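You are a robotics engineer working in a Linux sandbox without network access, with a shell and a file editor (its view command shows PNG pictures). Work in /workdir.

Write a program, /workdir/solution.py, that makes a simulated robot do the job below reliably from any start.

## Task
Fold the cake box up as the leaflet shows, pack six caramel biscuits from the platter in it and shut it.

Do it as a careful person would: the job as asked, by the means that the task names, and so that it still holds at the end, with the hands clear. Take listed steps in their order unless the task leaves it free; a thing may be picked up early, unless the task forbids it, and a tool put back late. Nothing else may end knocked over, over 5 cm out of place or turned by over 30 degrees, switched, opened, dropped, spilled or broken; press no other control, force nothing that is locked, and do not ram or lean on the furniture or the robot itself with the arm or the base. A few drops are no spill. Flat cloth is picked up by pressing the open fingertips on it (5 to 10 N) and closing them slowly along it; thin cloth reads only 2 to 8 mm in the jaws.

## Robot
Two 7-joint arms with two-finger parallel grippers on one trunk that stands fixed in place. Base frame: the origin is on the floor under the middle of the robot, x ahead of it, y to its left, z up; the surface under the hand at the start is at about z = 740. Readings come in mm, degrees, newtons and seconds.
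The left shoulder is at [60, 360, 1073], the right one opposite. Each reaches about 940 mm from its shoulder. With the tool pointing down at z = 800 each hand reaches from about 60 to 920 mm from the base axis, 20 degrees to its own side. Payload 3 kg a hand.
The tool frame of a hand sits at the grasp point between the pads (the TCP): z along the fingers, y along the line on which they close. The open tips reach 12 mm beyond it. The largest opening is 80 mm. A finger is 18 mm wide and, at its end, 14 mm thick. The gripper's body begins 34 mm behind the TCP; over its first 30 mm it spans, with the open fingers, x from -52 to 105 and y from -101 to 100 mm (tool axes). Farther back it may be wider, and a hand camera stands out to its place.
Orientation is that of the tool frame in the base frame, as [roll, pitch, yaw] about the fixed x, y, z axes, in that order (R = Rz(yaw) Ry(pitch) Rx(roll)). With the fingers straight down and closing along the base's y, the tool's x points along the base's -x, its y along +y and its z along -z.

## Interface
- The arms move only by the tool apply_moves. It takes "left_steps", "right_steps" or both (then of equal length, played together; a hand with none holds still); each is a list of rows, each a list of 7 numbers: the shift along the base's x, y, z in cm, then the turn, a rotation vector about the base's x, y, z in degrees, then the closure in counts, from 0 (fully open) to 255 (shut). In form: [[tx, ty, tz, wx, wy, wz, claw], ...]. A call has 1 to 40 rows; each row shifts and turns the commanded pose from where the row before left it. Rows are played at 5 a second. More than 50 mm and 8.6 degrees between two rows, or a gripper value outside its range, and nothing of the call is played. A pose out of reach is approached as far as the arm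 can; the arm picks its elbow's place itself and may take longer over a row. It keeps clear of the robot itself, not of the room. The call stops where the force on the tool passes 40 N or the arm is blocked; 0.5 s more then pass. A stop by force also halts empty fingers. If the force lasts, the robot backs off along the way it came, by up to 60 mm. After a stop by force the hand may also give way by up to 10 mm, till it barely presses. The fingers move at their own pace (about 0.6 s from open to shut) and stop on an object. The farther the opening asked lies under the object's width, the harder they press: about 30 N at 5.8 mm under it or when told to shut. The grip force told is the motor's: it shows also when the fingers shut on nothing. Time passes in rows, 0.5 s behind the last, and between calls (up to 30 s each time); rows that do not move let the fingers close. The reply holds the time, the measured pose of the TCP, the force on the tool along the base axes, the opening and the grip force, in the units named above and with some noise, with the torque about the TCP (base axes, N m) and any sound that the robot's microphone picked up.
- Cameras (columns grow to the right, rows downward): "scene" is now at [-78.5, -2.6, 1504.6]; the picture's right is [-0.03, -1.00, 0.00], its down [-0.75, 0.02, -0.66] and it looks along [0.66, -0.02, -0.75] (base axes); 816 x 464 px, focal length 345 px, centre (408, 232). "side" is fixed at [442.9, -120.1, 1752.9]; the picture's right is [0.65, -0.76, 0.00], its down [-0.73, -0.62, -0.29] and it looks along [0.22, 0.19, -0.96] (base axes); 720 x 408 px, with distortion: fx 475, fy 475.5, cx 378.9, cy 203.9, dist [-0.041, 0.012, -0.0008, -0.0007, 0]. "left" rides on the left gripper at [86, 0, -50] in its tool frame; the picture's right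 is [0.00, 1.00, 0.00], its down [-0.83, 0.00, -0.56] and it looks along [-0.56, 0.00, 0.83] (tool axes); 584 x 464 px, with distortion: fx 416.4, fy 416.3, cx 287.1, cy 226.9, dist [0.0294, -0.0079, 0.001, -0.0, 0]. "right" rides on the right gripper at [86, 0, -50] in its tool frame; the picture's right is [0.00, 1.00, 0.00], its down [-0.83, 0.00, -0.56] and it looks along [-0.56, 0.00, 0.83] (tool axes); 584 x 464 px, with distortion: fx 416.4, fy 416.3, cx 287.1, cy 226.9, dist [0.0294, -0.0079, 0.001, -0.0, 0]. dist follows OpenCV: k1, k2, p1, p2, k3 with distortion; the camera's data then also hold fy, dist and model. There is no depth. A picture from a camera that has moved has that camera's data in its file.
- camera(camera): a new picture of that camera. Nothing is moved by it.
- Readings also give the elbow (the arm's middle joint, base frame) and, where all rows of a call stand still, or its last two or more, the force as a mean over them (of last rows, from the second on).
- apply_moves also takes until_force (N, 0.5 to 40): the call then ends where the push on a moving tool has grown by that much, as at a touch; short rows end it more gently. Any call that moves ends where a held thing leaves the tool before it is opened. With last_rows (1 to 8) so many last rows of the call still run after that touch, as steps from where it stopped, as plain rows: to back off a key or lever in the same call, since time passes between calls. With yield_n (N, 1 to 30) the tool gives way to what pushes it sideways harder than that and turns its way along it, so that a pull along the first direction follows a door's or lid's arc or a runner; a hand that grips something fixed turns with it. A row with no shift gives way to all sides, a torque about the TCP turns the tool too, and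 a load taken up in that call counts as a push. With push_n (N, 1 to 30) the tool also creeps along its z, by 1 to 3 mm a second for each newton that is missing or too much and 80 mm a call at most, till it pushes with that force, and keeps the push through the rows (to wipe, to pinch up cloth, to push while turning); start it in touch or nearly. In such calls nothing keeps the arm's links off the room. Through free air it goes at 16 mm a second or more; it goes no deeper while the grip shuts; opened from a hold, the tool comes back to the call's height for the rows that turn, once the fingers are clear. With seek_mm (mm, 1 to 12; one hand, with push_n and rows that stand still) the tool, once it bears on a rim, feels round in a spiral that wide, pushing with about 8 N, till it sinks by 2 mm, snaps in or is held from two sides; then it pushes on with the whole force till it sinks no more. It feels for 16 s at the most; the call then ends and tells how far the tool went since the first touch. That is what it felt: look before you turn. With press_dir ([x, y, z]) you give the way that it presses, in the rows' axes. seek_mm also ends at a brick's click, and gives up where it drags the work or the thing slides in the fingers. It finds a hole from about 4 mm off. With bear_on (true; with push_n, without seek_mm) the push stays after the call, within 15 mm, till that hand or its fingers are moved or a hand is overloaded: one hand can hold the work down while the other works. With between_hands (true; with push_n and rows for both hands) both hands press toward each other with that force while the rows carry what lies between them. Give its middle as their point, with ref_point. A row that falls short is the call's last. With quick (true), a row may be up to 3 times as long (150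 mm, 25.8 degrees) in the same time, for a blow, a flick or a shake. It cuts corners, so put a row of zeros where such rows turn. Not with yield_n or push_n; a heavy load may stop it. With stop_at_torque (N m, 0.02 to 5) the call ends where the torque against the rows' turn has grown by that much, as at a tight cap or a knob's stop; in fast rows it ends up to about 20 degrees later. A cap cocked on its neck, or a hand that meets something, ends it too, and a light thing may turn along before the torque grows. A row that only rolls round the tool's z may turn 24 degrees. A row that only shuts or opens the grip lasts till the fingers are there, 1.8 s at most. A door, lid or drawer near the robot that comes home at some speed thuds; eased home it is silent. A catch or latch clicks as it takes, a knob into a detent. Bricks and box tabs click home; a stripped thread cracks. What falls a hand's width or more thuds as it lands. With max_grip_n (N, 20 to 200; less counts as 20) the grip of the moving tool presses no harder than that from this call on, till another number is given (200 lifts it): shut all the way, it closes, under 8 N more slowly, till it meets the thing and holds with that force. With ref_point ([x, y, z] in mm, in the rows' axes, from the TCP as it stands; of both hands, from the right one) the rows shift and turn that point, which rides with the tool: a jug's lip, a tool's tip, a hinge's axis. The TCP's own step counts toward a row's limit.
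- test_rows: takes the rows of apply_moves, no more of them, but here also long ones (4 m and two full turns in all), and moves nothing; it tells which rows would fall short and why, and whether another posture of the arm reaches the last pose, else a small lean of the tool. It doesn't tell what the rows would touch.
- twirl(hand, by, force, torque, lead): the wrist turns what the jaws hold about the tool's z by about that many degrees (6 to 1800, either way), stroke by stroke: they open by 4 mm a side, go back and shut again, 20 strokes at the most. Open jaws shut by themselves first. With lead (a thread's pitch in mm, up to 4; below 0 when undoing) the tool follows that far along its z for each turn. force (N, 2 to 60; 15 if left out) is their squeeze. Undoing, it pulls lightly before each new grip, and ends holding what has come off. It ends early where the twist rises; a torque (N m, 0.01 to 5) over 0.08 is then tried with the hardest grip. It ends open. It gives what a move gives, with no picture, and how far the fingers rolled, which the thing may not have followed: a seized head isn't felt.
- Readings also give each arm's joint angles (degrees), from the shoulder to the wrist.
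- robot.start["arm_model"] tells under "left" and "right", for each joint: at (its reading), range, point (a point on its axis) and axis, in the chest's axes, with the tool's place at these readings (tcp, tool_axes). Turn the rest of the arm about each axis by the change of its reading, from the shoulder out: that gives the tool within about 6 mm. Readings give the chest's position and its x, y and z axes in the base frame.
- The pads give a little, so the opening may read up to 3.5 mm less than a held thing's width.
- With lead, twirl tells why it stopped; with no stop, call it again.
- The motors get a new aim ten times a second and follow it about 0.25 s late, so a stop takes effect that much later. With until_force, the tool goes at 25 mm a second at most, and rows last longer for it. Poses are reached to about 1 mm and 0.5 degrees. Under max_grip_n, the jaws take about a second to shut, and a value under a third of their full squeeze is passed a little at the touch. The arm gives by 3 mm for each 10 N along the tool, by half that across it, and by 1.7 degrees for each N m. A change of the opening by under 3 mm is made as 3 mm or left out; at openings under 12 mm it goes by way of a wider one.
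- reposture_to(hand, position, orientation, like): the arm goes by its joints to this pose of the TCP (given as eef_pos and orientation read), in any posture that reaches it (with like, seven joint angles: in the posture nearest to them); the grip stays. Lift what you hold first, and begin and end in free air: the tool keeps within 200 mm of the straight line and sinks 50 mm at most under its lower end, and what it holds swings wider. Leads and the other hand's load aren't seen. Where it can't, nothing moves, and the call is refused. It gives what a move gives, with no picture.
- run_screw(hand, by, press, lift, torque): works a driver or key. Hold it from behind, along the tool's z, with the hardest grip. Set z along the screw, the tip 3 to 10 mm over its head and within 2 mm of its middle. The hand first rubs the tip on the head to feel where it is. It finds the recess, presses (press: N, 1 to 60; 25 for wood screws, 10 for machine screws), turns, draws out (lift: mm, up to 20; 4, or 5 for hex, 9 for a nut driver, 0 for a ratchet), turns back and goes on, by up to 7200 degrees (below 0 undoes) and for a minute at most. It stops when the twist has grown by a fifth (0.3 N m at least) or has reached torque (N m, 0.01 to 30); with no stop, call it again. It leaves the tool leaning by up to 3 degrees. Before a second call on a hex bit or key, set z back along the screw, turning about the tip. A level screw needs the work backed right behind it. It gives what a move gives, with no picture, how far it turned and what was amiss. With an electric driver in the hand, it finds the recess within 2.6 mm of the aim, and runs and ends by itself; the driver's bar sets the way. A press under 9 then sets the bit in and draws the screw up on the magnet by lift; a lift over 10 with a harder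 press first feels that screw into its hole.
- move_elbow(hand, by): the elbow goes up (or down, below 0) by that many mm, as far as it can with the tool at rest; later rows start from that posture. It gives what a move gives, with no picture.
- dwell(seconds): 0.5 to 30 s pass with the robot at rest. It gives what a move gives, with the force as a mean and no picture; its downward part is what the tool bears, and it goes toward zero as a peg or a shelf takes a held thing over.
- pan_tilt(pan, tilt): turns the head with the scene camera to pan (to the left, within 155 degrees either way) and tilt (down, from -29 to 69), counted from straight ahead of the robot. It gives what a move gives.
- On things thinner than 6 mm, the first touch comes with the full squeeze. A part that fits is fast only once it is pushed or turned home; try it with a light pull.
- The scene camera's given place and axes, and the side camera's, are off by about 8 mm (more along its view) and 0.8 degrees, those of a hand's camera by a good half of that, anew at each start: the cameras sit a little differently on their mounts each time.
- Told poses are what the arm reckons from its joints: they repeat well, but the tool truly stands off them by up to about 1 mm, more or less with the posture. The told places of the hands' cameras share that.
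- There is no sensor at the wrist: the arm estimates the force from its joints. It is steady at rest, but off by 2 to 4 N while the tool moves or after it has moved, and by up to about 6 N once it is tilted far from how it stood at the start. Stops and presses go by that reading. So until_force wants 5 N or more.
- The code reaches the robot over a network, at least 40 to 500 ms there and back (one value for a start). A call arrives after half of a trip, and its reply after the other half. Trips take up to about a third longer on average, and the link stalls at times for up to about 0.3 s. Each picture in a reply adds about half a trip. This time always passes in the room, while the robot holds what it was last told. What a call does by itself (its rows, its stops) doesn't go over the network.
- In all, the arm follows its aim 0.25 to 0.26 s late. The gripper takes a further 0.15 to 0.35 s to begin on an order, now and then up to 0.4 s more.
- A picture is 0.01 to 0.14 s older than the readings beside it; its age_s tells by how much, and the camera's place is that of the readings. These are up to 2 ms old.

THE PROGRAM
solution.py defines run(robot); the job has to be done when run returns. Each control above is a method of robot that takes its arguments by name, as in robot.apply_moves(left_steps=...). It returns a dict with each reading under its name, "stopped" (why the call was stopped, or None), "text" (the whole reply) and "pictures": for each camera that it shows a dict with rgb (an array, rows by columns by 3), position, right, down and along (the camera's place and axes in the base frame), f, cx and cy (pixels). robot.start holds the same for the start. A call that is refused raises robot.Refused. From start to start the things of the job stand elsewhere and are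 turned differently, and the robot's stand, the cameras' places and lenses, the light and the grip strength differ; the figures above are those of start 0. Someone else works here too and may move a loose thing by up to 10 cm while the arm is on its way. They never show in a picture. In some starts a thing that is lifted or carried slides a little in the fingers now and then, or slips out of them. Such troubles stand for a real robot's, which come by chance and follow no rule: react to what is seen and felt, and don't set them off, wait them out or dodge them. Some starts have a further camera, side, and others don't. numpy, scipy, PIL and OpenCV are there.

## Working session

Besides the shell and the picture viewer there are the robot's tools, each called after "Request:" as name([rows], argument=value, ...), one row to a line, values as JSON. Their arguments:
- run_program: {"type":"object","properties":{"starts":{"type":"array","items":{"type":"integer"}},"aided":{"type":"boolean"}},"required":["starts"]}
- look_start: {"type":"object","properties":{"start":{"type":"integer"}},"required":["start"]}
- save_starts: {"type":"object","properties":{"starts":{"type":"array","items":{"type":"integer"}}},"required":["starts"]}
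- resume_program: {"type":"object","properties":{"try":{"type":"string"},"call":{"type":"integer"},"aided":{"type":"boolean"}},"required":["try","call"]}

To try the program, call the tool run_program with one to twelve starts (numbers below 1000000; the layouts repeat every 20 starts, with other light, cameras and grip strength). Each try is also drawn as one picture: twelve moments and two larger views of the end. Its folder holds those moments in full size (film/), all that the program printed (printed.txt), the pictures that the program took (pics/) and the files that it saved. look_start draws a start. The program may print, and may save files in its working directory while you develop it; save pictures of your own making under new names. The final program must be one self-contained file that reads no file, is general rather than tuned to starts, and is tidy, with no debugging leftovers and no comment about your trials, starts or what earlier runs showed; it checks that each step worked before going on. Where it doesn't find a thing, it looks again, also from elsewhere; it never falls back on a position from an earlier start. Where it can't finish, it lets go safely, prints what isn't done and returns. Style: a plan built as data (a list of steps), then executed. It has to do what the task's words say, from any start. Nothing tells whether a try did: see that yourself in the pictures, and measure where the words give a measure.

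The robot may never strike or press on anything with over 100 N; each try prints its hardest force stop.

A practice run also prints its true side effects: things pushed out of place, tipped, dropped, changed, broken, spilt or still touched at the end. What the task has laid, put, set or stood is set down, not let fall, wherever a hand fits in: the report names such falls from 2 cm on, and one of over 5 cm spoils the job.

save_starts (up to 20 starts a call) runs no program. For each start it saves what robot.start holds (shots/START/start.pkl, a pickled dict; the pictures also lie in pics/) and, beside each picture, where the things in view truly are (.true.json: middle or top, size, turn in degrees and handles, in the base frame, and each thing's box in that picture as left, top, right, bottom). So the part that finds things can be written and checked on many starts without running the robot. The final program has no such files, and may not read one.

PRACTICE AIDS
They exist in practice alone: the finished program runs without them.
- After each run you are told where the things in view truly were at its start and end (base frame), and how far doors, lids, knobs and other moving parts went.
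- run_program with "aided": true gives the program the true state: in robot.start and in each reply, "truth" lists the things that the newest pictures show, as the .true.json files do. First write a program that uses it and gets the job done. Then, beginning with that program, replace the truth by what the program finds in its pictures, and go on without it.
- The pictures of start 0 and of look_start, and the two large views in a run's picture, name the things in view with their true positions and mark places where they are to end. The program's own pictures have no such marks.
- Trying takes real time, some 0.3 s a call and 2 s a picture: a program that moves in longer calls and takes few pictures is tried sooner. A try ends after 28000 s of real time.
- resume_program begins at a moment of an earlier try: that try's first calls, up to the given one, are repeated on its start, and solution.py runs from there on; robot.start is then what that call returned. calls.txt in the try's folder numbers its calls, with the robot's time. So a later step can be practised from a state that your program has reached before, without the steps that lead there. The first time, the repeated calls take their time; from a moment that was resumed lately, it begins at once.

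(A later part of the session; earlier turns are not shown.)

View /workdir/v/fit.png

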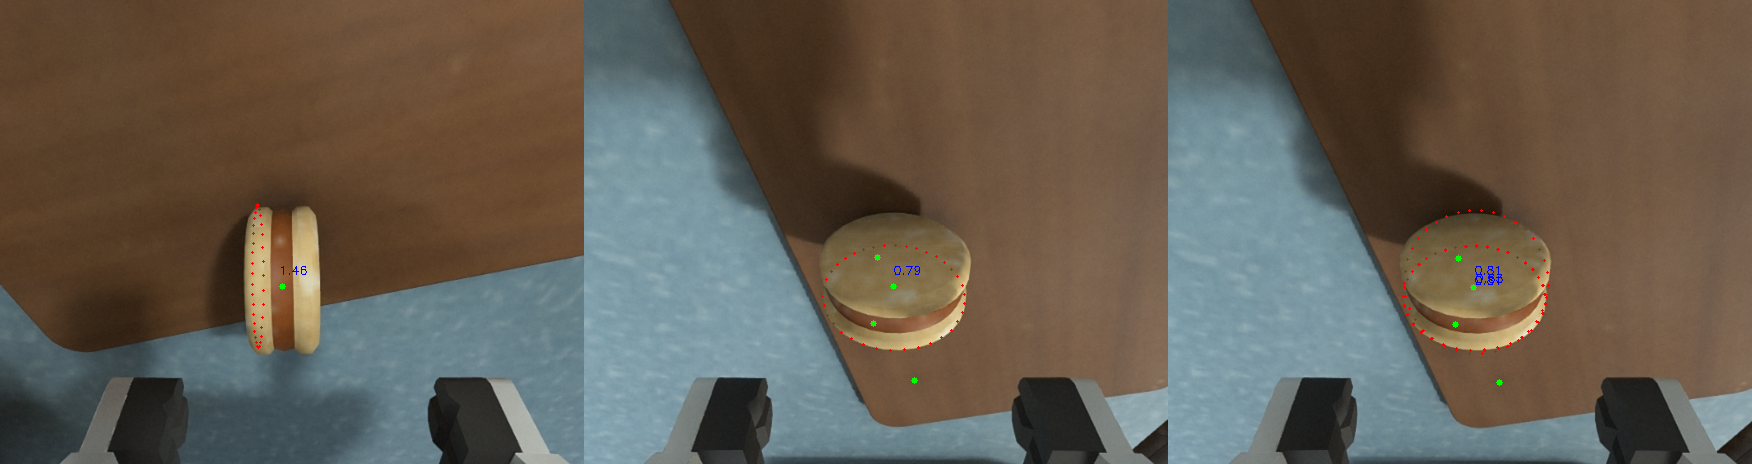

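```bash
cd /workdir && wc -l src/* && cat src/1_geometry.py src/2_arms.py
```

```text
  136 src/1_geometry.py
  248 src/2_arms.py
  134 src/3a_blank.py
  375 src/3b_vision.py
  401 src/4_steps.py
  128 src/5_plan.py
 1422 total
"""Fold a cake box from its flat blank, pack six biscuits in it and shut it.

Lengths are in mm, angles in degrees and forces in N. Hand poses are given in
the box's frame: its origin lies on the table under the middle of the base,
+Y points to the lid and +Z up. "Near" parts lie at -X, "far" parts at +X.

A crease keeps only some 55 % of its greatest bend, so whatever has to stand
by itself is folded far over. The tuck flap is left springy on purpose: it
bears on the front wall and so holds the lid down.
"""
import itertools
import math
from collections import namedtuple

import cv2
import numpy as np
from scipy.linalg import block_diag
from scipy.ndimage import label, map_coordinates, white_tophat
from scipy.spatial.transform import Rotation

HANDS = ("left", "right")
OUTWARD = {"left": 1, "right": -1}
NEAR, FAR = -1, 1
FRONT, BACK = -1, 1
TABLE = 740.0
EX, EY, EZ = np.eye(3)


class Trouble(Exception):
    """A step went wrong: the hands back off and the step may be tried again."""


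# --------------------------------------------------------------------------
# Geometry
# --------------------------------------------------------------------------

TIP = 12.0          # the fingertips reach this far beyond the TCP
FINGER_HALF = 9.0   # half a finger's width
FINGER = 14.5       # a fingertip's thickness

Pose = namedtuple("Pose", "point axes opening")


def sin(angle):
    return math.sin(math.radians(angle))


def cos(angle):
    return math.cos(math.radians(angle))


def bearing(vector):
    return math.degrees(math.atan2(vector[1], vector[0]))


def vec(*values):
    return np.array(values, float)


def unit(vector):
    return vector / np.linalg.norm(vector, axis=-1, keepdims=True)


def turn(rotation_vector):
    return Rotation.from_rotvec(rotation_vector, degrees=True).as_matrix()


def turn_between(old, new):
    return Rotation.from_matrix(new @ old.T).as_rotvec(degrees=True)


def ramp(value, span, outputs):
    return float(np.interp(value, span, outputs))


class Place(namedtuple("Place", "x y yaw")):
    """A frame that lies on the table."""

    @property
    def origin(self):
        return vec(self.x, self.y, TABLE)

    @property
    def axes(self):
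        return turn(self.yaw * EZ)

    def world(self, points):
        return self.origin + np.asarray(points, float) @ self.axes.T

    def local(self, points):
        return (points - self.origin) @ self.axes

    def world_pose(self, pose):
        return Pose(self.world(pose.point), self.axes @ pose.axes, pose.opening)

    def local_pose(self, pose):
        return Pose(self.local(pose.point), self.axes.T @ pose.axes, pose.opening)

    def toward(self, other, share):
        return Place(*(vec(*self) + share * (vec(*other) - vec(*self))))


def aim(spin, *leans):
    """Tool axes: fingers down, the camera at bearing 180 + spin, then leant.

    Each lean is a level vector: the hand leans that way by its length."""
    axes = turn(spin * EZ) @ np.diag([-1.0, 1.0, -1.0])
    for lean in leans:
        axes = turn(np.cross(EZ, lean)) @ axes
    return axes


def tip_corners(axes, opening):
    """The corners of the fingertips, from the middle between them."""
    return np.array([[x, sign * (opening / 2 + y), 0] for x in (-FINGER_HALF, FINGER_HALF)
                     for sign in (-1, 1) for y in (0, FINGER)]) @ axes.T


def at(point, axes, opening=0.0, spot=(0, 0)):
    """The pose that puts a spot (tool x, y) of the fingertips' plane on a point."""
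    return Pose(vec(*point) - axes @ vec(*spot, TIP), axes, opening)


def standing(x, y, z, axes, opening=0.0):
    """The pose over x, y whose lowest fingertip corner is at height z."""
    return at((x, y, z - tip_corners(axes, opening)[:, 2].min()), axes, opening)


def shift(pose, by=0.0, opening=None):
    return Pose(pose.point + by, pose.axes, pose.opening if opening is None else opening)


def raised(pose, height):
    return shift(pose, max(0.0, height - pose.point[2]) * EZ)


# --------------------------------------------------------------------------
# The arms
# --------------------------------------------------------------------------

def angle_about(axis, old, new):
    """The turns about an axis that take vectors to others."""
    along = (old @ axis) * (new @ axis)
    return np.degrees(np.arctan2(np.cross(old, new) @ axis, (old * new).sum(-1) - along))


def two_turns(outer, inner, old, new, branch):
    """The turns about two square axes that take vectors to others (NaN if none)."""
    a, b = (new @ outer)[..., None], (old @ inner)[..., None]
    rest = (new * new).sum(-1, keepdims=True) - a * a - b * b
    middle = a * outer + b * inner + branch * np.sqrt(np.where(rest > 0, rest, np.nan)) * np.cross(outer, inner)
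    return angle_about(outer, middle, new), angle_about(inner, old, middle)


class Arm:
    """Kinematics of one arm, used to choose where its elbow goes."""

    def __init__(self, start, hand):
        model = start["arm_model"][hand]
        chest = np.array(start["chest axes"]).T
        self.outward = OUTWARD[hand]
        self.zero, self.range = vec(*model["at"]), np.array(model["range"], float)
        self.points = np.array(model["point"]) @ chest.T + start["chest position"]
        self.axes = unit(np.array(model["axis"]) @ chest.T)
        self.tcp = chest @ model["tcp"] + start["chest position"]
        self.tool = chest @ np.array(model["tool_axes"]).T
        self.shoulder = self.points[0]

    def spin(self, joint, angles):
        return Rotation.from_rotvec(np.nan_to_num(angles)[:, None] * self.axes[joint], degrees=True)

    def postures(self, pose):
        """Joint readings that reach a pose, and how far out each has its elbow."""
        shoulder, elbow, wrist, flange = self.points[[0, 3, 4, 6]]
        axes = self.axes
        roll = np.arange(*self.range[6], 1.0) - self.zero[6]
        tool = Rotation.from_matrix(pose.axes @ self.tool.T)
        hand = tool * self.spin(6, -roll)
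        reach = pose.point + tool.apply(flange - self.tcp) + hand.apply(wrist - flange) - shoulder
        fore, upper = wrist - elbow, shoulder - elbow
        cosine = (fore @ fore + upper @ upper - (reach * reach).sum(1)) / (2 * math.sqrt((fore @ fore) * (upper @ upper)))
        bent = angle_about(axes[3], fore, upper)
        bend = bent - np.sign(bent) * np.degrees(np.arccos(np.where(np.abs(cosine) < 1, cosine, np.nan)))
        to_shoulder = self.spin(3, -bend).apply(upper) - fore
        line = unit(reach)
        left = unit(np.cross(EZ, line))
        found, swivels = [], []
        for wrist_branch in (-1, 1):
            q5, q6 = two_turns(axes[4], axes[5], hand.inv().apply(-reach), to_shoulder, wrist_branch)
            arm = hand * (self.spin(3, bend) * self.spin(4, q5) * self.spin(5, q6)).inv()
            out = arm.apply(-upper)
            swivel = np.arctan2(self.outward * (out * left).sum(1), (out * np.cross(line, left)).sum(1))
            for shoulder_branch in (-1, 1):
                q1, q2 = two_turns(axes[0], axes[1], axes[2], arm.apply(axes[2]), shoulder_branch)
                rest = (self.spin(0, q1) * self.spin(1, q2)).inv() * arm
                q3 = angle_about(axes[2], axes[3], rest.apply(axes[3]))
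                found.append(np.column_stack([q1, q2, q3, bend, q5, q6, roll]) + self.zero)
                swivels.append(np.degrees(swivel))
        low, high = self.range.T
        joints = (np.vstack(found) - low) % 360 + low
        valid = (joints < high).all(1)
        return joints[valid], np.concatenate(swivels)[valid]

    def posture(self, pose, elbow):
        """An easy posture for a pose, with the elbow about so many degrees out."""
        joints, swivels = self.postures(pose)
        if not len(joints):
            raise Trouble("a pose is out of reach")
        room = np.minimum(joints - self.range[:, 0], self.range[:, 1] - joints)
        cost = (np.abs(swivels - elbow) + 2 * np.maximum(0, 18 - room).sum(1)
                + 0.1 * np.abs(joints[:, [2, 4]]).sum(1) + 30 * (joints[:, 1] < 0))
        return joints[cost.argmin()]


class Hands:
    """Moves both hands through poses that are given in `frame`."""

    CRUISE = 165.0

    def __init__(self, robot):
        self.robot = robot
        self.readings = robot.start
        self.arms = {hand: Arm(robot.start, hand) for hand in HANDS}
        self.frame = Place(0.0, 0.0, 0.0)
        self.aims = {hand: self.measured(hand, min(80.0, self.width(hand))) for hand in HANDS}
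        self.clicks = 0
        self.last_flown = "right"

    def width(self, hand):
        return self.readings[hand + "_width"]

    def force(self, hand):
        return vec(*self.readings[hand + "_contact_force"])

    def grip(self, hand):
        return self.readings[hand + "_gripper_force"]

    def holds(self, hand):
        return self.grip(hand) > 2 and self.width(hand) > 1.5

    def measured(self, hand, opening):
        axes = Rotation.from_euler("xyz", self.readings[hand + "_orientation"], degrees=True).as_matrix()
        return Pose(vec(*self.readings[hand + "_eef_pos"]), axes, opening)

    def here(self, hand):
        return self.frame.local_pose(self.aims[hand])

    def call(self, control, **arguments):
        try:
            self.readings = getattr(self.robot, control)(**arguments)
        except self.robot.Refused as refusal:
            raise Trouble(f"a move was refused: {refusal}") from refusal
        self.clicks += self.readings["text"].count("click")
        if self.readings["stopped"]:
            self.give_up_aims(HANDS, f"a move was stopped: {self.readings['stopped']}")

    def give_up_aims(self, hands, why):
        for hand in hands:
            self.aims[hand] = self.measured(hand, self.aims[hand].opening)
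        raise Trouble(why)

    def go(self, pace=40.0, rest=0, grip=None, touch=None, **paths):
        """Move hands together, each to a pose or along a list of them.

        A row is at most `pace` long; `rest` rows without motion follow."""
        paths = {hand: [path] if isinstance(path, Pose) else path for hand, path in paths.items()}
        aims = dict(self.aims)
        rows = {hand: [] for hand in paths}
        for index in range(max(map(len, paths.values()))):
            goals = {hand: self.frame.world_pose(path[min(index, len(path) - 1)]) for hand, path in paths.items()}
            moves = {hand: (goal.point - aims[hand].point, turn_between(aims[hand].axes, goal.axes))
                     for hand, goal in goals.items()}
            count = max(1, *(math.ceil(max(np.linalg.norm(way) / pace, np.linalg.norm(twist) / 8.0))
                             for way, twist in moves.values()))
            for hand, (way, twist) in moves.items():
                for opening in np.linspace(aims[hand].opening, goals[hand].opening, count + 1)[1:]:
                    rows[hand].append(vec(*(way / count / 10), *(twist / count), 255 * (1 - opening / 80)).tolist())
            aims.update(goals)
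        for steps in rows.values():
            steps += [[0.0] * 6 + steps[-1][6:]] * rest
        options = {name: value for name, value in (("max_grip_n", grip), ("until_force", touch)) if value}
        for hand in paths:
            self.aims[hand] = shift(self.aims[hand], opening=aims[hand].opening)
        for first in range(0, max(map(len, rows.values())), 40):
            self.call("apply_moves", **{hand + "_steps": steps[first:first + 40] for hand, steps in rows.items()}, **options)
        self.aims = aims
        for hand in paths:
            miss = np.linalg.norm(self.measured(hand, 0).point - aims[hand].point)
            if miss > 5 + 0.6 * np.linalg.norm(self.force(hand)):
                self.give_up_aims([hand], f"the {hand} hand fell short by {miss:.0f} mm")

    def wait(self, seconds):
        if seconds:
            self.call("dwell", seconds=seconds)

    def fly(self, hand, pose, elbow=25.0):
        """Rise, then go by the joints to the cruising height over a pose."""
        if self.here(hand).point[2] < self.CRUISE - 10:
            self.go(**{hand: raised(self.here(hand), self.CRUISE)})
        goal = self.frame.world_pose(raised(pose, self.CRUISE))
        if np.linalg.norm([goal.point - self.aims[hand].point, turn_between(self.aims[hand].axes, goal.axes)]) > 4:
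            self.call("reposture_to", hand=hand, position=goal.point.tolist(),
                      orientation=Rotation.from_matrix(goal.axes).as_euler("xyz", degrees=True).tolist(),
                      like=self.arms[hand].posture(goal, elbow).tolist())
            self.aims[hand], self.last_flown = self.measured(hand, self.aims[hand].opening), hand
        if abs(self.aims[hand].opening - pose.opening) > 1:
            self.jaws(hand, pose.opening)

    def pose_both(self, poses):
        """Fly both hands to poses of the room, first the one that went in last; else the other way round."""
        first, second = sorted(HANDS, key=lambda hand: hand != self.last_flown)
        try:
            self.fly(first, self.frame.local_pose(poses[first]))
        except Trouble as trouble:
            print(f"the {first} hand has to wait: {trouble}")
            first, second = second, first
            self.fly(first, self.frame.local_pose(poses[first]))
        self.fly(second, self.frame.local_pose(poses[second]))

    def park(self):
        self.pose_both({hand: Pose(vec(450, 40 + 500 * side, TABLE + 260), aim(0), 80.0) for hand, side in OUTWARD.items()})

    def reach(self, hand, pose):
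        self.fly(hand, pose)
        self.go(**{hand: pose})

    def jaws(self, hand, opening, grip=None):
        self.go(rest=3, grip=grip, **{hand: shift(self.here(hand), opening=opening)})

    def feel(self, hand, pose):
        """Come down slowly to a pose; a touch just short of it counts as being there."""
        try:
            self.go(pace=2.4, touch=7, **{hand: pose})
        except Trouble:
            if np.linalg.norm(self.here(hand).point - pose.point) > 7:
                raise

    def pressing(self, hand, pose, depth):
        """An aim so far under a pose on the card that the hand bears on it without creeping."""
        home = unit((self.frame.local(self.arms[hand].shoulder) - pose.point) * [1, 1, 0])
        return shift(pose, depth * (home / 3 - EZ))

    def press(self, hand, pose, force):
        """Bear on the card at a pose with about the given force."""
        unloaded, depth = self.force(hand)[2], force / 3
        for _ in range(4):
            self.go(pace=4, rest=1, **{hand: self.pressing(hand, pose, depth)})
            lack = force - (self.force(hand)[2] - unloaded)
            if abs(lack) < 2.5:
                return
            depth += np.clip(lack / 2.4, -3, 5)
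        if lack > force / 2:
            raise Trouble("the card was not felt under the hand")

    def carry(self, hands, places, pace=15.0):
        """Take the frame through some places, and these hands along with it."""
        held = {hand: self.here(hand) for hand in hands}
        self.go(pace=pace, **{hand: [self.frame.local_pose(place.world_pose(pose)) for place in places]
                              for hand, pose in held.items()})
        self.frame = places[-1]

    def back_off(self):
        """Set down and let go what is held, draw the fingers out along themselves and lift both hands."""
        for hand in sorted(HANDS, key=self.holds):
            if self.here(hand).point[2] < self.CRUISE - 10:
                for move in (self.set_down, self.release, self.withdraw):
                    try:
                        move(hand)
                    except Trouble as trouble:
                        print(f"while backing off: {trouble}")

    def set_down(self, hand):
        if self.holds(hand) and self.width(hand) > 30:
            self.feel(hand, shift(self.here(hand), (TIP + 6 - self.here(hand).point[2]) * EZ))

    def release(self, hand):
        if self.holds(hand):
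            self.jaws(hand, min(80, self.width(hand) + 10))

    def withdraw(self, hand):
        out = shift(self.here(hand), -60 * self.here(hand).axes[:, 2])
        self.go(pace=15, grip=200, **{hand: [out, raised(out, self.CRUISE)]})
```

```bash
cd /workdir && cat src/3a_blank.py
```

```text
# --------------------------------------------------------------------------
# The blank
# --------------------------------------------------------------------------

CARD = 3.0          # thickness
HINGE = CARD / 2    # height of the creases while the blank lies flat
SIDE = 89.4         # X of the side walls' creases
WALL = 94.6         # Y of the front and back walls' creases
HEIGHT = 51.0       # of the lid's crease once the back wall stands
LID = 177.4         # the lid's length
LID_SIDE = 84.5     # X of the wings' creases
LID_END = 321.5     # Y of the tuck flap's crease in the flat blank

# A panel is convex. It points `out` from its parent, and its crease lies `crease` mm out that way.
Panel = namedtuple("Panel", "parent out crease outline")


def cut_panels():
    def strip(half, first, last, last_half=None):
        return vec((-half, first), (half, first), (last_half or half, last), (-(last_half or half), last))

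    panels = {
        "base": Panel(None, EY, 0, strip(SIDE, -WALL, WALL)),
        "front wall": Panel("base", -EY, WALL, strip(90, -WALL, -143.4)),
        "wall top": Panel("front wall", -EY, 143.4, strip(86, -143.4, -150.4)),
        "inner wall": Panel("wall top", -EY, 150.4, strip(86, -150.4, -196.9, 83)),
        "back wall": Panel("base", EY, WALL, strip(88.5, WALL, LID_END - LID)),
        "lid": Panel("back wall", EY, LID_END - LID, strip(85.5, LID_END - LID, LID_END)),
        "tuck flap": Panel("lid", EY, LID_END, strip(79.3, LID_END, 361.9, 67.9)),
    }
    wall = vec((SIDE, -91), (137.3, -91), (137.3, 91), (SIDE, 91))
    wing = vec((LID_SIDE, 149.5), (98, 154.5), (108, 165), (117, 178.5), (124.8, 194), (124.8, 299.2), (LID_SIDE, 314.6))
    for side, name in ((NEAR, "near"), (FAR, "far")):
        panels[name + " side"] = Panel("base", side * EX, SIDE, wall * (side, 1))
        panels[name + " wing"] = Panel("lid", side * EX, LID_SIDE, wing * (side, 1))
        panels[name + " tab"] = Panel("inner wall", -EY, 196.9, strip(17, -196.9, -199.8) + (side * 49, 0))
        for end, ear, tip in ((FRONT, " front ear", 150.9), (BACK, " back ear", 146.6)):
            outline = vec((91.5, 91), (135.5, 91), (135.5, tip - 20), (125.5, tip), (91.5, tip))
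            panels[name + ear] = Panel(name + " side", end * EY, 91, outline * (side, end))
    return panels


def survey_panels(panels, spacing=6.0):
    """The planes that bound each panel, and points on its rim (panel, place, way along, way out)."""
    faces, rim = [], []
    for index, panel in enumerate(panels.values()):
        corners = np.column_stack([panel.outline, np.full(len(panel.outline), HINGE)])
        planes = [(*EZ, CARD), (*-EZ, 0)]
        for first, last in zip(corners, np.roll(corners, -1, 0)):
            along, count = unit(last - first), max(1, round(np.linalg.norm(last - first) / spacing))
            out = np.cross(along, EZ) * np.sign(np.cross(along, EZ) @ (first - corners.mean(0)))
            planes.append((*out, out @ first))
            rim += [(index, *(first + (last - first) * (step + 0.5) / count), *along, *out) for step in range(count)]
        faces.append((planes * 2)[:9])
    return np.array(faces), np.array(rim)


class Box:
    """The panels of the box, at some place and with their creases at some angles."""

    PANELS = cut_panels()
    NAMES = list(PANELS)
    CREASES = [name for name in NAMES[1:] if not name.endswith("tab")]
    faces, rim = survey_panels(PANELS)
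    owners = rim[:, 0].astype(int)
    hinges = np.array([panel.out * panel.crease + HINGE * EZ for panel in PANELS.values()])
    axles = np.array([np.cross(panel.out, EZ) for panel in PANELS.values()])

    def __init__(self, place, folds):
        self.place, self.folds = Place(*place), dict(folds)
        self.axes = turn(self.axles * vec(*(folds.get(name, 0) for name in self.NAMES))[:, None])
        self.origins = self.hinges - np.einsum("pij,pj->pi", self.axes, self.hinges)
        self.axes[0], self.origins[0] = self.place.axes, self.place.origin
        for index, name in enumerate(self.NAMES[1:], 1):
            parent = self.NAMES.index(self.PANELS[name].parent)
            self.origins[index] = self.origins[parent] + self.axes[parent] @ self.origins[index]
            self.axes[index] = self.axes[parent] @ self.axes[index]
        self.points = self.origins[self.owners] + self.turned(self.rim[:, 1:4])

    @property
    def gape(self):
        return 180 - self.folds["back wall"] - self.folds["lid"]

    def turned(self, vectors):
        return np.einsum("nij,nj->ni", self.axes[self.owners], vectors)

    def depth(self, eye, points):
        """How far beyond each point its ray from the eye first meets the card (inf if never)."""
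        normals = np.einsum("pij,pkj->pki", self.axes, self.faces[..., :3])
        room = self.faces[..., 3] - np.einsum("pki,pi->pk", normals, eye - self.origins)
        closing = (normals @ unit(points - eye).T + 1e-9).astype(np.float32)
        length = room[..., None].astype(np.float32) / closing
        enter, leave = np.where(closing < 0, length, 0).max(1), np.where(closing > 0, length, np.inf).min(1)
        return np.where(enter < leave, enter, np.inf).min(0) - np.linalg.norm(points - eye, axis=1)

    def edges(self, eye):
        """The panels' rims as the eye sees them: points, outward ways, and the gap to what lies behind."""
        out = unit(np.cross(self.turned(self.rim[:, 4:7]), self.points - eye))
        out *= np.sign((out * self.turned(self.rim[:, 7:])).sum(1))[:, None]
        normals = self.axes[self.owners, :, 2]
        points = self.points + normals * (CARD / 2 * np.sign((normals * out).sum(1)))[:, None]
        return points, out, np.minimum(self.depth(eye, points + 0.7 * out), self.depth(eye, points + 4 * out))


# --------------------------------------------------------------------------
# The biscuits
# --------------------------------------------------------------------------

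PLATTER = 8.0       # height of the platter's top
BISCUIT = 44.5      # a biscuit's width
MIDDLE = 10.0       # height of its middle
RIM = 7.0           # the rims of its two halves lie this far over and under the middle
SPOTS = np.array([(x, y) for y in (55, 5, -45) for x in (34, -34)], float)
CIRCLE = np.array([(cos(angle), sin(angle), 0) for angle in range(0, 360, 10)])

Biscuit = namedtuple("Biscuit", "middle tilt")      # the tilt is a level rotation vector


def sag(tilts):
    """How much lower a biscuit reaches for being tilted."""
    angles = np.radians(np.linalg.norm(tilts, axis=-1))
    return 20 * np.sin(angles) + RIM * (np.cos(angles) - 1)


def distances(points, others):
    """From each point to the nearest of some others, as seen from above."""
    return np.linalg.norm(points[..., None, :2] - others[:, :2], axis=-1).min(-1, initial=np.inf)


def beyond_walls(points):
    """How far points lie beyond the inner faces of the tray's walls; negative inside it."""
    return (np.abs(points[..., :2]) - (SIDE - CARD / 2, WALL - 3 * CARD)).max(-1)
```

```bash
cd /workdir && cat src/3b_vision.py | head -420
```

```text
# --------------------------------------------------------------------------
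# Seeing
# --------------------------------------------------------------------------

CAMERAS = (*HANDS, "scene")


class Shot:
    """A picture. Its layers are looked up at points of the room, and are NaN where it shows nothing."""

    def __init__(self, picture, camera, opening=None, blue=None):
        self.camera = camera
        self.told_eye = vec(*picture["position"])
        self.told_axes = np.column_stack([picture[name] for name in ("right", "down", "along")])
        self.focal, self.centre = vec(picture["f"], picture.get("fy", picture["f"])), vec(picture["cx"], picture["cy"])
        self.lens = picture.get("dist", np.zeros(5))
        self.mount(np.zeros(6))
        logs = np.log(cv2.GaussianBlur(np.asarray(picture["rgb"], np.float32), (0, 0), 0.8) + 5)
        if opening is not None:
            rows, columns = np.indices(logs.shape[:2])
            logs[(rows > self.centre[1] + 112) & (np.abs(columns - self.centre[0]) > 2.1 * opening - 18)] = np.nan
        warmth = logs[..., 0] - logs[..., 2]
        self.blue = np.nanpercentile(warmth, 4) if blue is None else blue
        self.light, self.warmth = logs[..., :2].mean(2), warmth - self.blue      # warmth: 0 on the table, 0.8 on card
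        self.pale = self.light + 2 * np.minimum(self.warmth, 0.4)    # a biscuit outshines card, platter and table
        self.card = np.clip((self.warmth - 0.65) / 0.15, -1, 1)

    def mount(self, error):
        """Allow for the camera's sitting off its told place, by a shift and a turn in its own axes."""
        self.eye, self.axes = self.told_eye + self.told_axes @ error[:3], self.told_axes @ turn(error[3:])

    def pixel_size(self, points):
        return np.abs((points - self.eye) @ self.axes[:, 2]) / self.focal[0]

    def pixels(self, points):
        x, y, z = np.moveaxis((points - self.eye) @ self.axes, -1, 0)
        x, y = (np.clip(value / np.maximum(z, 1), -2, 2) for value in (x, y))
        (k1, k2, p1, p2, k3), r2 = self.lens, x * x + y * y
        gain = 1 + r2 * (k1 + r2 * (k2 + r2 * k3)) + 2 * (p1 * y + p2 * x)
        return np.stack([x * gain + p2 * r2, y * gain + p1 * r2], -1) * self.focal + self.centre

    def look(self, layer, points):
        columns, rows = np.moveaxis(self.pixels(points), -1, 0)
        return map_coordinates(layer, [rows, columns], order=1, cval=np.nan)

    def across(self, layer, points, out, offsets):
        """A layer's profiles across edges, at offsets given in pixels."""
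        steps = out * self.pixel_size(points)[:, None]
        return self.look(layer, points[:, None] + steps[:, None] * np.asarray(offsets, float)[:, None])


def table_grid(centre, half, step, height=0.0):
    span = np.arange(-half, half + 0.01, step)
    return vec(*centre[:2], TABLE + height) + span[:, None, None] * EX + span[None, :, None] * EY


def search_box(shots, box, reach, yaws):
    """The box's likeliest place within reach: card inside its outline, and none outside."""
    step, half = 5.0, 450
    plans = [np.nan_to_num(shot.look(shot.card, table_grid(box.place, half + reach, step))).astype(np.float32)
             for shot in shots]
    best = (-np.inf, None)
    for yaw in box.place.yaw + yaws:
        score, turned = 0, Box(box.place._replace(yaw=yaw), box.folds)
        for shot, plan in zip(shots, plans):
            points, out, gap = turned.edges(shot.eye)
            stencil = np.zeros((round(2 * half / step) + 1,) * 2, np.float32)
            for offset in (-14, -6, 6, 14):
                rays = (points + offset * out)[np.isinf(gap)] - shot.eye
                cells = shot.eye + rays * (TABLE - shot.eye[2]) / np.minimum(rays[:, 2:], -1) - box.place.origin
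                cells = np.round((cells[:, :2] + half) / step).astype(int)
                np.add.at(stencil, tuple(cells[((cells >= 0) & (cells < len(stencil))).all(1)].T), -np.sign(offset))
            score = score + cv2.matchTemplate(plan, stencil, cv2.TM_CCORR)
        if score.max() > best[0]:
            x, y = step * vec(*np.unravel_index(score.argmax(), score.shape)) - reach + box.place[:2]
            best = (score.max(), Box((x, y, yaw), box.folds))
    return best[1]


def match_outline(shot, box, reach):
    """Where the box's outline really runs: for each of its points in view, how many pixels farther out."""
    points, out, gap = box.edges(shot.eye)
    offsets = np.arange(-reach - 2, reach + 2.1, 0.5)
    profiles = shot.across(shot.warmth, points, out, offsets)
    seen = np.flatnonzero(np.isinf(gap) & np.isfinite(profiles).all(1))
    profiles = np.minimum(profiles[seen], 0.95)
    falls = (profiles[:, :-8] - profiles[:, 8:]) * (profiles[:, :-8] > 0.6)
    peak = falls.max(1, keepdims=True, initial=0)
    near_peak = np.abs(np.arange(falls.shape[1]) - falls.argmax(1)[:, None]) <= 4
    weights = np.maximum(0, falls - 0.7 * peak) * near_peak + 1e-9
    found = np.where(peak[:, 0] > 0.15, weights @ offsets[4:-4] / weights.sum(1), np.nan)
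    return seen, points[seen], out[seen], found


def fit_box(shots, box, mounts, loose=(), calibrate=False):
    """Refine the box's place, some of its folds and, on request, the cameras' mounts.

    Also tells what share of its outline was found where it belongs."""
    def unpack(values):
        if calibrate:
            mounts.update(zip(CAMERAS, values[-18:].reshape(3, 6)))
        for shot in shots:
            shot.mount(mounts[shot.camera])
        return Box(values[:3], {**box.folds, **dict(zip(loose, values[3:]))})

    def misfit(values):
        points = unpack(values).points
        return np.concatenate([((points[seen] + lift - shot.eye) @ shot.axes * planes).sum(1)
                               for shot, (seen, lift, planes) in zip(shots, matches)])

    prior = vec(*box.place, *(box.folds[name] for name in loose), *[0] * 18 * calibrate)
    spread = vec(30, 30, 10, *[5] * len(loose), *[6, 6, 6, 0.6, 0.6, 0.6] * 3 * calibrate)
    values = prior.copy()
    for reach in (16, 10, 5, 3):
        now, matches = unpack(values), []
        for shot in shots:
            seen, points, out, found = match_outline(shot, now, reach)
            size = shot.pixel_size(points)
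            rays = unit(points + out * (found * size)[:, None] - shot.eye)
            planes = (out - rays * (rays * out).sum(1)[:, None]) / size[:, None] @ shot.axes
            matches.append([part[np.isfinite(found)] for part in (seen, points - now.points[seen], planes)])
        errors = misfit(values)
        slopes = np.column_stack([(misfit(values + 0.01 * nudge) - errors) / 0.01 for nudge in np.eye(len(values))])
        change = np.zeros(len(values))
        for _ in range(6):
            weights = 0.25 / (1 + ((errors + slopes @ change) / (reach / 3)) ** 2)
            change = -np.linalg.solve(slopes.T * weights @ slopes + np.diag(spread ** -2),
                                      slopes.T * weights @ errors + (values - prior) / spread ** 2)
        values = values + change
    box = unpack(values)
    found = np.concatenate([match_outline(shot, box, 4)[3] for shot in shots])
    return box, (np.abs(found) < 2).sum() / max(len(found), 60)


def support(shots, box):
    """How well the pictures bear out the edges that the box would show."""
    total = 0.0
    for shot in shots:
        points, out, gap = box.edges(shot.eye)
        shown = gap > 5
        inside, outside = shot.across(shot.card, points[shown], out[shown], (-4, 3)).T
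        contrast = np.ptp(shot.across(shot.light, points[shown], out[shown], (-3, -1.5, 0, 1.5)), axis=1)
        edge = np.where(np.isinf(gap[shown]), (1 - outside) / 2, np.minimum(1, contrast / 0.3))
        total += np.where(inside > -0.5, edge - 0.5, -1)[np.isfinite(inside + outside + contrast)].sum()
    return total


def scan_fold(shots, box, name):
    """The box with one crease at another angle, if the pictures clearly bear that out better."""
    others = [Box(box.place, {**box.folds, name: angle}) for angle in np.arange(0, 121, 2.0)]
    return max([box, *others], key=lambda other: support(shots, other) + 6 * (other is box))


def rim_contrast(inner, outer):
    return np.nan_to_num(np.clip((inner - outer) / 0.3, -1, 1))


def creamy(warmths):
    return (np.abs(warmths - 0.7) < 0.35).mean(0)


def find_discs(shot, centre, reach, bottom, least=0.75):
    """The middles of what looks like biscuits that lie flat at some height, the clearest first."""
    step, margin = 1.5, 21
    grid = table_grid(centre, reach + margin * step, step, bottom + MIDDLE + RIM)
    pale, warmth, size = shot.look(shot.pale, grid), shot.look(shot.warmth, grid), len(grid) - 2 * margin

    def ring(layer, radius):
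        corners = margin + np.round(radius / step * CIRCLE).astype(int)
        return np.array([layer[row:row + size, column:column + size] for row, column, _ in corners])

    score = cv2.GaussianBlur(rim_contrast(ring(pale, 19), ring(pale, 25)).mean(0) * creamy(ring(warmth, 12)), (0, 0), 1)
    peaks = (score == cv2.dilate(score, np.ones((35, 35)))) & (score > least)
    return grid[margin:-margin, margin:-margin][peaks][np.argsort(-score[peaks])] - RIM * EZ


def find_streaks(shot, centre, reach):
    """The middles of broad streaks of caramel, such as a biscuit shows that is seen edge on."""
    grid = table_grid(centre, reach, 1.5, CARD + MIDDLE)
    warmth = np.nan_to_num(shot.look(shot.warmth, grid))
    streaks, count = label((white_tophat(warmth, 9) > 0.3) & (warmth > 1.1))
    return [points.mean(0) for points in (grid[streaks == index + 1] for index in range(count)) if len(points) > 45]


def judge_biscuits(shot, poses, slack):
    """How well a picture shows biscuits (middle and tilt): the rims of both halves, and the caramel between them."""
    axes, ray = turn(poses[:, 3:] @ (EX, EY)), unit(poses[:, :3] - shot.eye)
    out, up = np.einsum("nij,kj->kni", axes, CIRCLE), axes[..., 2]
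    up = -up * np.sign((up * ray).sum(-1, keepdims=True))
    across = unit(up * (out * ray).sum(-1, keepdims=True) - out * (up * ray).sum(-1, keepdims=True))
    ring, flank = poses[:, :3] + 19.6 * out + 2.5 * across, np.clip(-4 * (out * ray).sum(-1) - 0.6, 0, 1)
    upper, lower = (rim_contrast(*(shot.look(shot.pale, ring + height * up + by * across) for by in (-slack, slack)))
                    for height in (RIM, -RIM))
    caramel = np.clip(np.nan_to_num(shot.look(shot.warmth, ring + 2.5 * up) - 1) / 0.3, 0, 1)
    top = creamy(shot.look(shot.warmth, poses[:, :3] + RIM * up + 12 * out))
    sunk = np.maximum(0, TABLE + 0.5 + MIDDLE + sag(poses[:, 3:]) - poses[:, 2])
    side = (flank * (lower + 2 * caramel - 1.2)).sum(0) / np.maximum(flank.sum(0), 8)
    return (upper.mean(0) + 0.3 * side) * top - sunk / 20 - sag(poses[:, 3:]) / 300


def fit_biscuit(shot, guess):
    """The biscuit about there, however it is tilted, and how well the picture bears it out."""
    tilts = [(0, 0)] + [tilt * way[:2] for tilt in (25, 50, 78) for way in CIRCLE[::3]]
    points, ray = table_grid(guess, 12, 3, guess[2] - TABLE).reshape(-1, 3), unit(guess - shot.eye)
    poses = np.array([[(*point, *tilt) for point in points + sag(tilt) * ray / ray[2]] for tilt in tilts])
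    moves = np.array(list(itertools.product((0, -1, 1), repeat=5)), float) @ block_diag([EX, EY, 3 * ray], 4 * np.eye(2))
    for rivals, stride, slack in [(6, 2, 2.5)] * 2 + [(3, 1, 1.5)] * 3 + [(1, 0.5, 0.9)] * 4 + [(1, 0.25, 0.5)] * 4 + [(1, 0, 0.5)]:
        scores = judge_biscuits(shot, poses.reshape(-1, 5), max(slack, 1.5 * shot.pixel_size(guess))).reshape(len(poses), -1)
        best = np.argsort(-scores.max(1))[:rivals]
        poses = poses[best, scores[best].argmax(1), None] + stride * moves
    pose = poses[0, 0]
    return Biscuit(pose[:3], pose[3:] @ (EX, EY)), judge_biscuits(shot, pose[None], 2)[0]


def find_biscuits(shot, centre, reach):
    """The biscuits near a place, also those that stand, lean on something or lie on each other."""
    guesses = [guess for bottom in (5, 20) for guess in find_discs(shot, centre, reach, bottom, 0.35)]
    fits = [fit_biscuit(shot, guess) for guess in guesses + find_streaks(shot, centre, reach)]
    found = []
    for biscuit, score in sorted(fits, key=lambda fit: -fit[1]):
        if score > 0.85 and all(math.dist(biscuit.middle, other.middle) > 18 for other in found):
            found.append(biscuit)
    return found


def find_table_edge(shots):
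    """A frame on the line where the blue top begins, ahead of the robot; its X points across the table."""
    xs, ys, found = np.arange(280, 540, 0.5), np.arange(-400, 800, 10.0), []
    for shot in shots:
        warmth = shot.look(shot.warmth, TABLE * EZ + xs[:, None] * EX + ys[:, None, None] * EY)
        falls = np.nan_to_num((warmth[:, :-8] - warmth[:, 8:]) * (warmth[:, 8:] < 0.2))
        found += [(xs[row.argmax() + 4], y) for row, y in zip(falls, ys) if row.max() > 0.2]
    x, y = np.reshape(found, (-1, 2)).T
    lines = [np.abs(x - x0 - slope * (y - y0)) < 2 for x0, y0 in found for slope in np.linspace(-0.1, 0.1, 41)]
    on_line = max(lines, key=np.sum, default=[])
    if np.sum(on_line) < 25:
        raise Trouble("the table's edge was not found")
    slope, offset = np.polyfit(y[on_line], x[on_line], 1)
    return Place(offset, 0.0, -bearing((1, slope)))


class Eyes:
    """Keeps track of the table's edge, the box and the biscuits."""

    def __init__(self, robot, hands):
        self.robot, self.hands = robot, hands
        self.mounts = {camera: np.zeros(6) for camera in CAMERAS}
        self.blues = {}
        self.table = self.box = None
        self.views = []
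        self.packed = self.strays = np.zeros((0, 3))
        self.mislaid = False

    def shot(self, camera, close_up=False):
        """A new picture. A close-up may show no table, so it keeps the colours of the one before."""
        picture = self.robot.camera(camera=camera)["pictures"][camera]
        opening = self.hands.width(camera) if camera in HANDS else None
        shot = Shot(picture, camera, opening, self.blues[camera] if close_up else None)
        shot.mount(self.mounts[camera])
        self.blues[camera] = shot.blue
        return shot

    def settle_on(self, box):
        self.box, self.hands.frame = box, box.place

    def seek(self):
        """Look for the box all over the table, with the arms out of the way."""
        folds = self.box.folds if self.box else dict.fromkeys(Box.NAMES, 0.0)
        self.hands.park()
        for pan in (None, 0, 25, -25):
            if pan is not None:
                self.hands.call("pan_tilt", pan=pan, tilt=45)
            shots = [self.shot("scene")]
            box = search_box(shots, Box((600, 100, 0), folds), 400, np.arange(-180, 180, 4.0))
            box, share = fit_box(shots, box, self.mounts)
            if share > 0.45:
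                self.settle_on(box)
                return shots[0]
        raise Trouble("the box was not found")

    def face_box(self):
        """Pictures of the box from the left and from the right."""
        place = self.hands.frame
        centre = place.world((0, ramp(abs(place.yaw), [30, 90], [60, 170]), 220))
        self.hands.pose_both({hand: Pose(centre + 205 * side * EY, aim(-90 * side), 80.0) for hand, side in OUTWARD.items()})
        return [self.shot(hand) for hand in HANDS]

    def calibrate(self):
        """Find the flat blank and the table's edge, and from several views how the cameras really sit."""
        shots = [self.seek()]
        middle = vec(420, self.box.place.world((0, 75, 0))[1], TABLE + 230)
        self.hands.pose_both({hand: Pose(middle + 175 * side * EY, aim(0), 80.0) for hand, side in OUTWARD.items()})
        shots += [self.shot(hand) for hand in HANDS] + self.face_box()
        box = search_box(shots[1:], self.box, 60, np.arange(-6, 7, 2.0))
        box, share = fit_box(shots, box, self.mounts, calibrate=True)
        if share < 0.8:
            self.mounts = {camera: np.zeros(6) for camera in CAMERAS}
            raise Trouble("the views of the blank do not agree")
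        self.table = find_table_edge(shots[1:])
        self.settle_on(box)

    def survey(self, expected=(), watched=()):
        """Measure the box anew. Some creases are expected at new angles; the watched ones may be at any."""
        shots = self.face_box()
        box = search_box(shots, Box(self.hands.frame, {**self.box.folds, **dict(expected)}), 120, np.arange(-21, 22, 3.0))
        for names in (watched, Box.CREASES):
            box = fit_box(shots, box, self.mounts)[0]
            for name in names:
                box = scan_fold(shots, box, name)
            box, share = fit_box(shots, box, self.mounts, [name for name in Box.CREASES if box.folds[name] or name == "back wall"])
            if share > 0.8:
                break
        if share < 0.55:
            raise Trouble("the box is not where it was left")
        self.settle_on(box)
        found = box.place.local(find_discs(shots[1], box.place, 110, CARD))
        on_spot = distances(found, SPOTS) < 7
        self.views, self.packed, self.strays = shots, found[on_spot], found[~on_spot & (beyond_walls(found) < 0)]

    def confirm(self, cameras):
        """See that nobody has moved the box while the hands were on their way."""
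        shots = [self.shot(camera, close_up=True) for camera in cameras]
        other = fit_box(shots, search_box(shots, self.box, 120, np.arange(-21, 22, 3.0)), self.mounts)[0]
        moved = np.abs(other.points - self.box.points).max() > 8
        if moved and support(shots, other) > support(shots, self.box) + 15:
            self.hands.frame = other.place
            raise Trouble("the box has been moved")

    def unpacked(self, shots, centre, reach):
        """The middles of the biscuits in some pictures, but for those that are known to be packed."""
        place, middles = self.box.place, []
        for shot in shots:
            for biscuit in find_biscuits(shot, centre, reach):
                off_ray = np.cross(place.world(self.packed) - shot.eye, unit(biscuit.middle - shot.eye))
                if (np.linalg.norm(off_ray, axis=1) > 12).all():
                    middles.append(biscuit.middle)
        return place.local(np.reshape(middles, (-1, 3)))

    def on_table(self):
        found = self.box.place.local(find_discs(self.shot("scene"), (self.table.x + 250, -150), 400, PLATTER))
        return found[beyond_walls(found) > 0]

    def looks_for_biscuits(self):
        """Ever more thorough looks for biscuits that are still to be packed; those astray in the tray go first."""
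        place = self.box.place
        if self.mislaid:
            self.mislaid = False
            yield self.unpacked(self.views, place, 130)
        yield self.strays
        yield self.on_table()
        yield self.unpacked(self.views, place, 200)
        for y, spin in itertools.product((-120, -300, -480), (0, 90)):
            over = vec(self.table.x + 150, y, TABLE + 240)
            self.hands.fly("right", place.local_pose(Pose(over, aim(spin), 80.0)))
            yield self.unpacked([self.shot("right")], over + 100 * turn(spin * EZ) @ EX, 240)
            yield self.on_table()

    def next_biscuit(self):
        for found in self.looks_for_biscuits():
            if len(found):
                return Biscuit(min(found, key=lambda middle: math.hypot(*middle[:2]) - 5 * middle[2]), np.zeros(3))
        raise Trouble("no further biscuit was found")

    def biscuit_below(self, guess):
        """From the right hand's camera: the topmost biscuit about there, and the middles of its neighbours."""
        place, shot = self.box.place, self.shot("right", close_up=True)
        found = [Biscuit(place.local(middle), tilt @ place.axes) for middle, tilt in find_biscuits(shot, place.world(guess), 48)]
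        found = [other for other in found if (np.linalg.norm(self.packed - other.middle, axis=1) > 9).all()]
        if not found:
            raise Trouble("the biscuit is not where it was seen")
        biscuit = min(found, key=lambda other: math.dist(other.middle[:2], guess[:2]) - 3.5 * other.middle[2])
        others = place.local(find_discs(shot, place.world(guess), 110, PLATTER - 2, 0.6))
        return biscuit, others[distances(others, biscuit.middle[None]) > 25]
```

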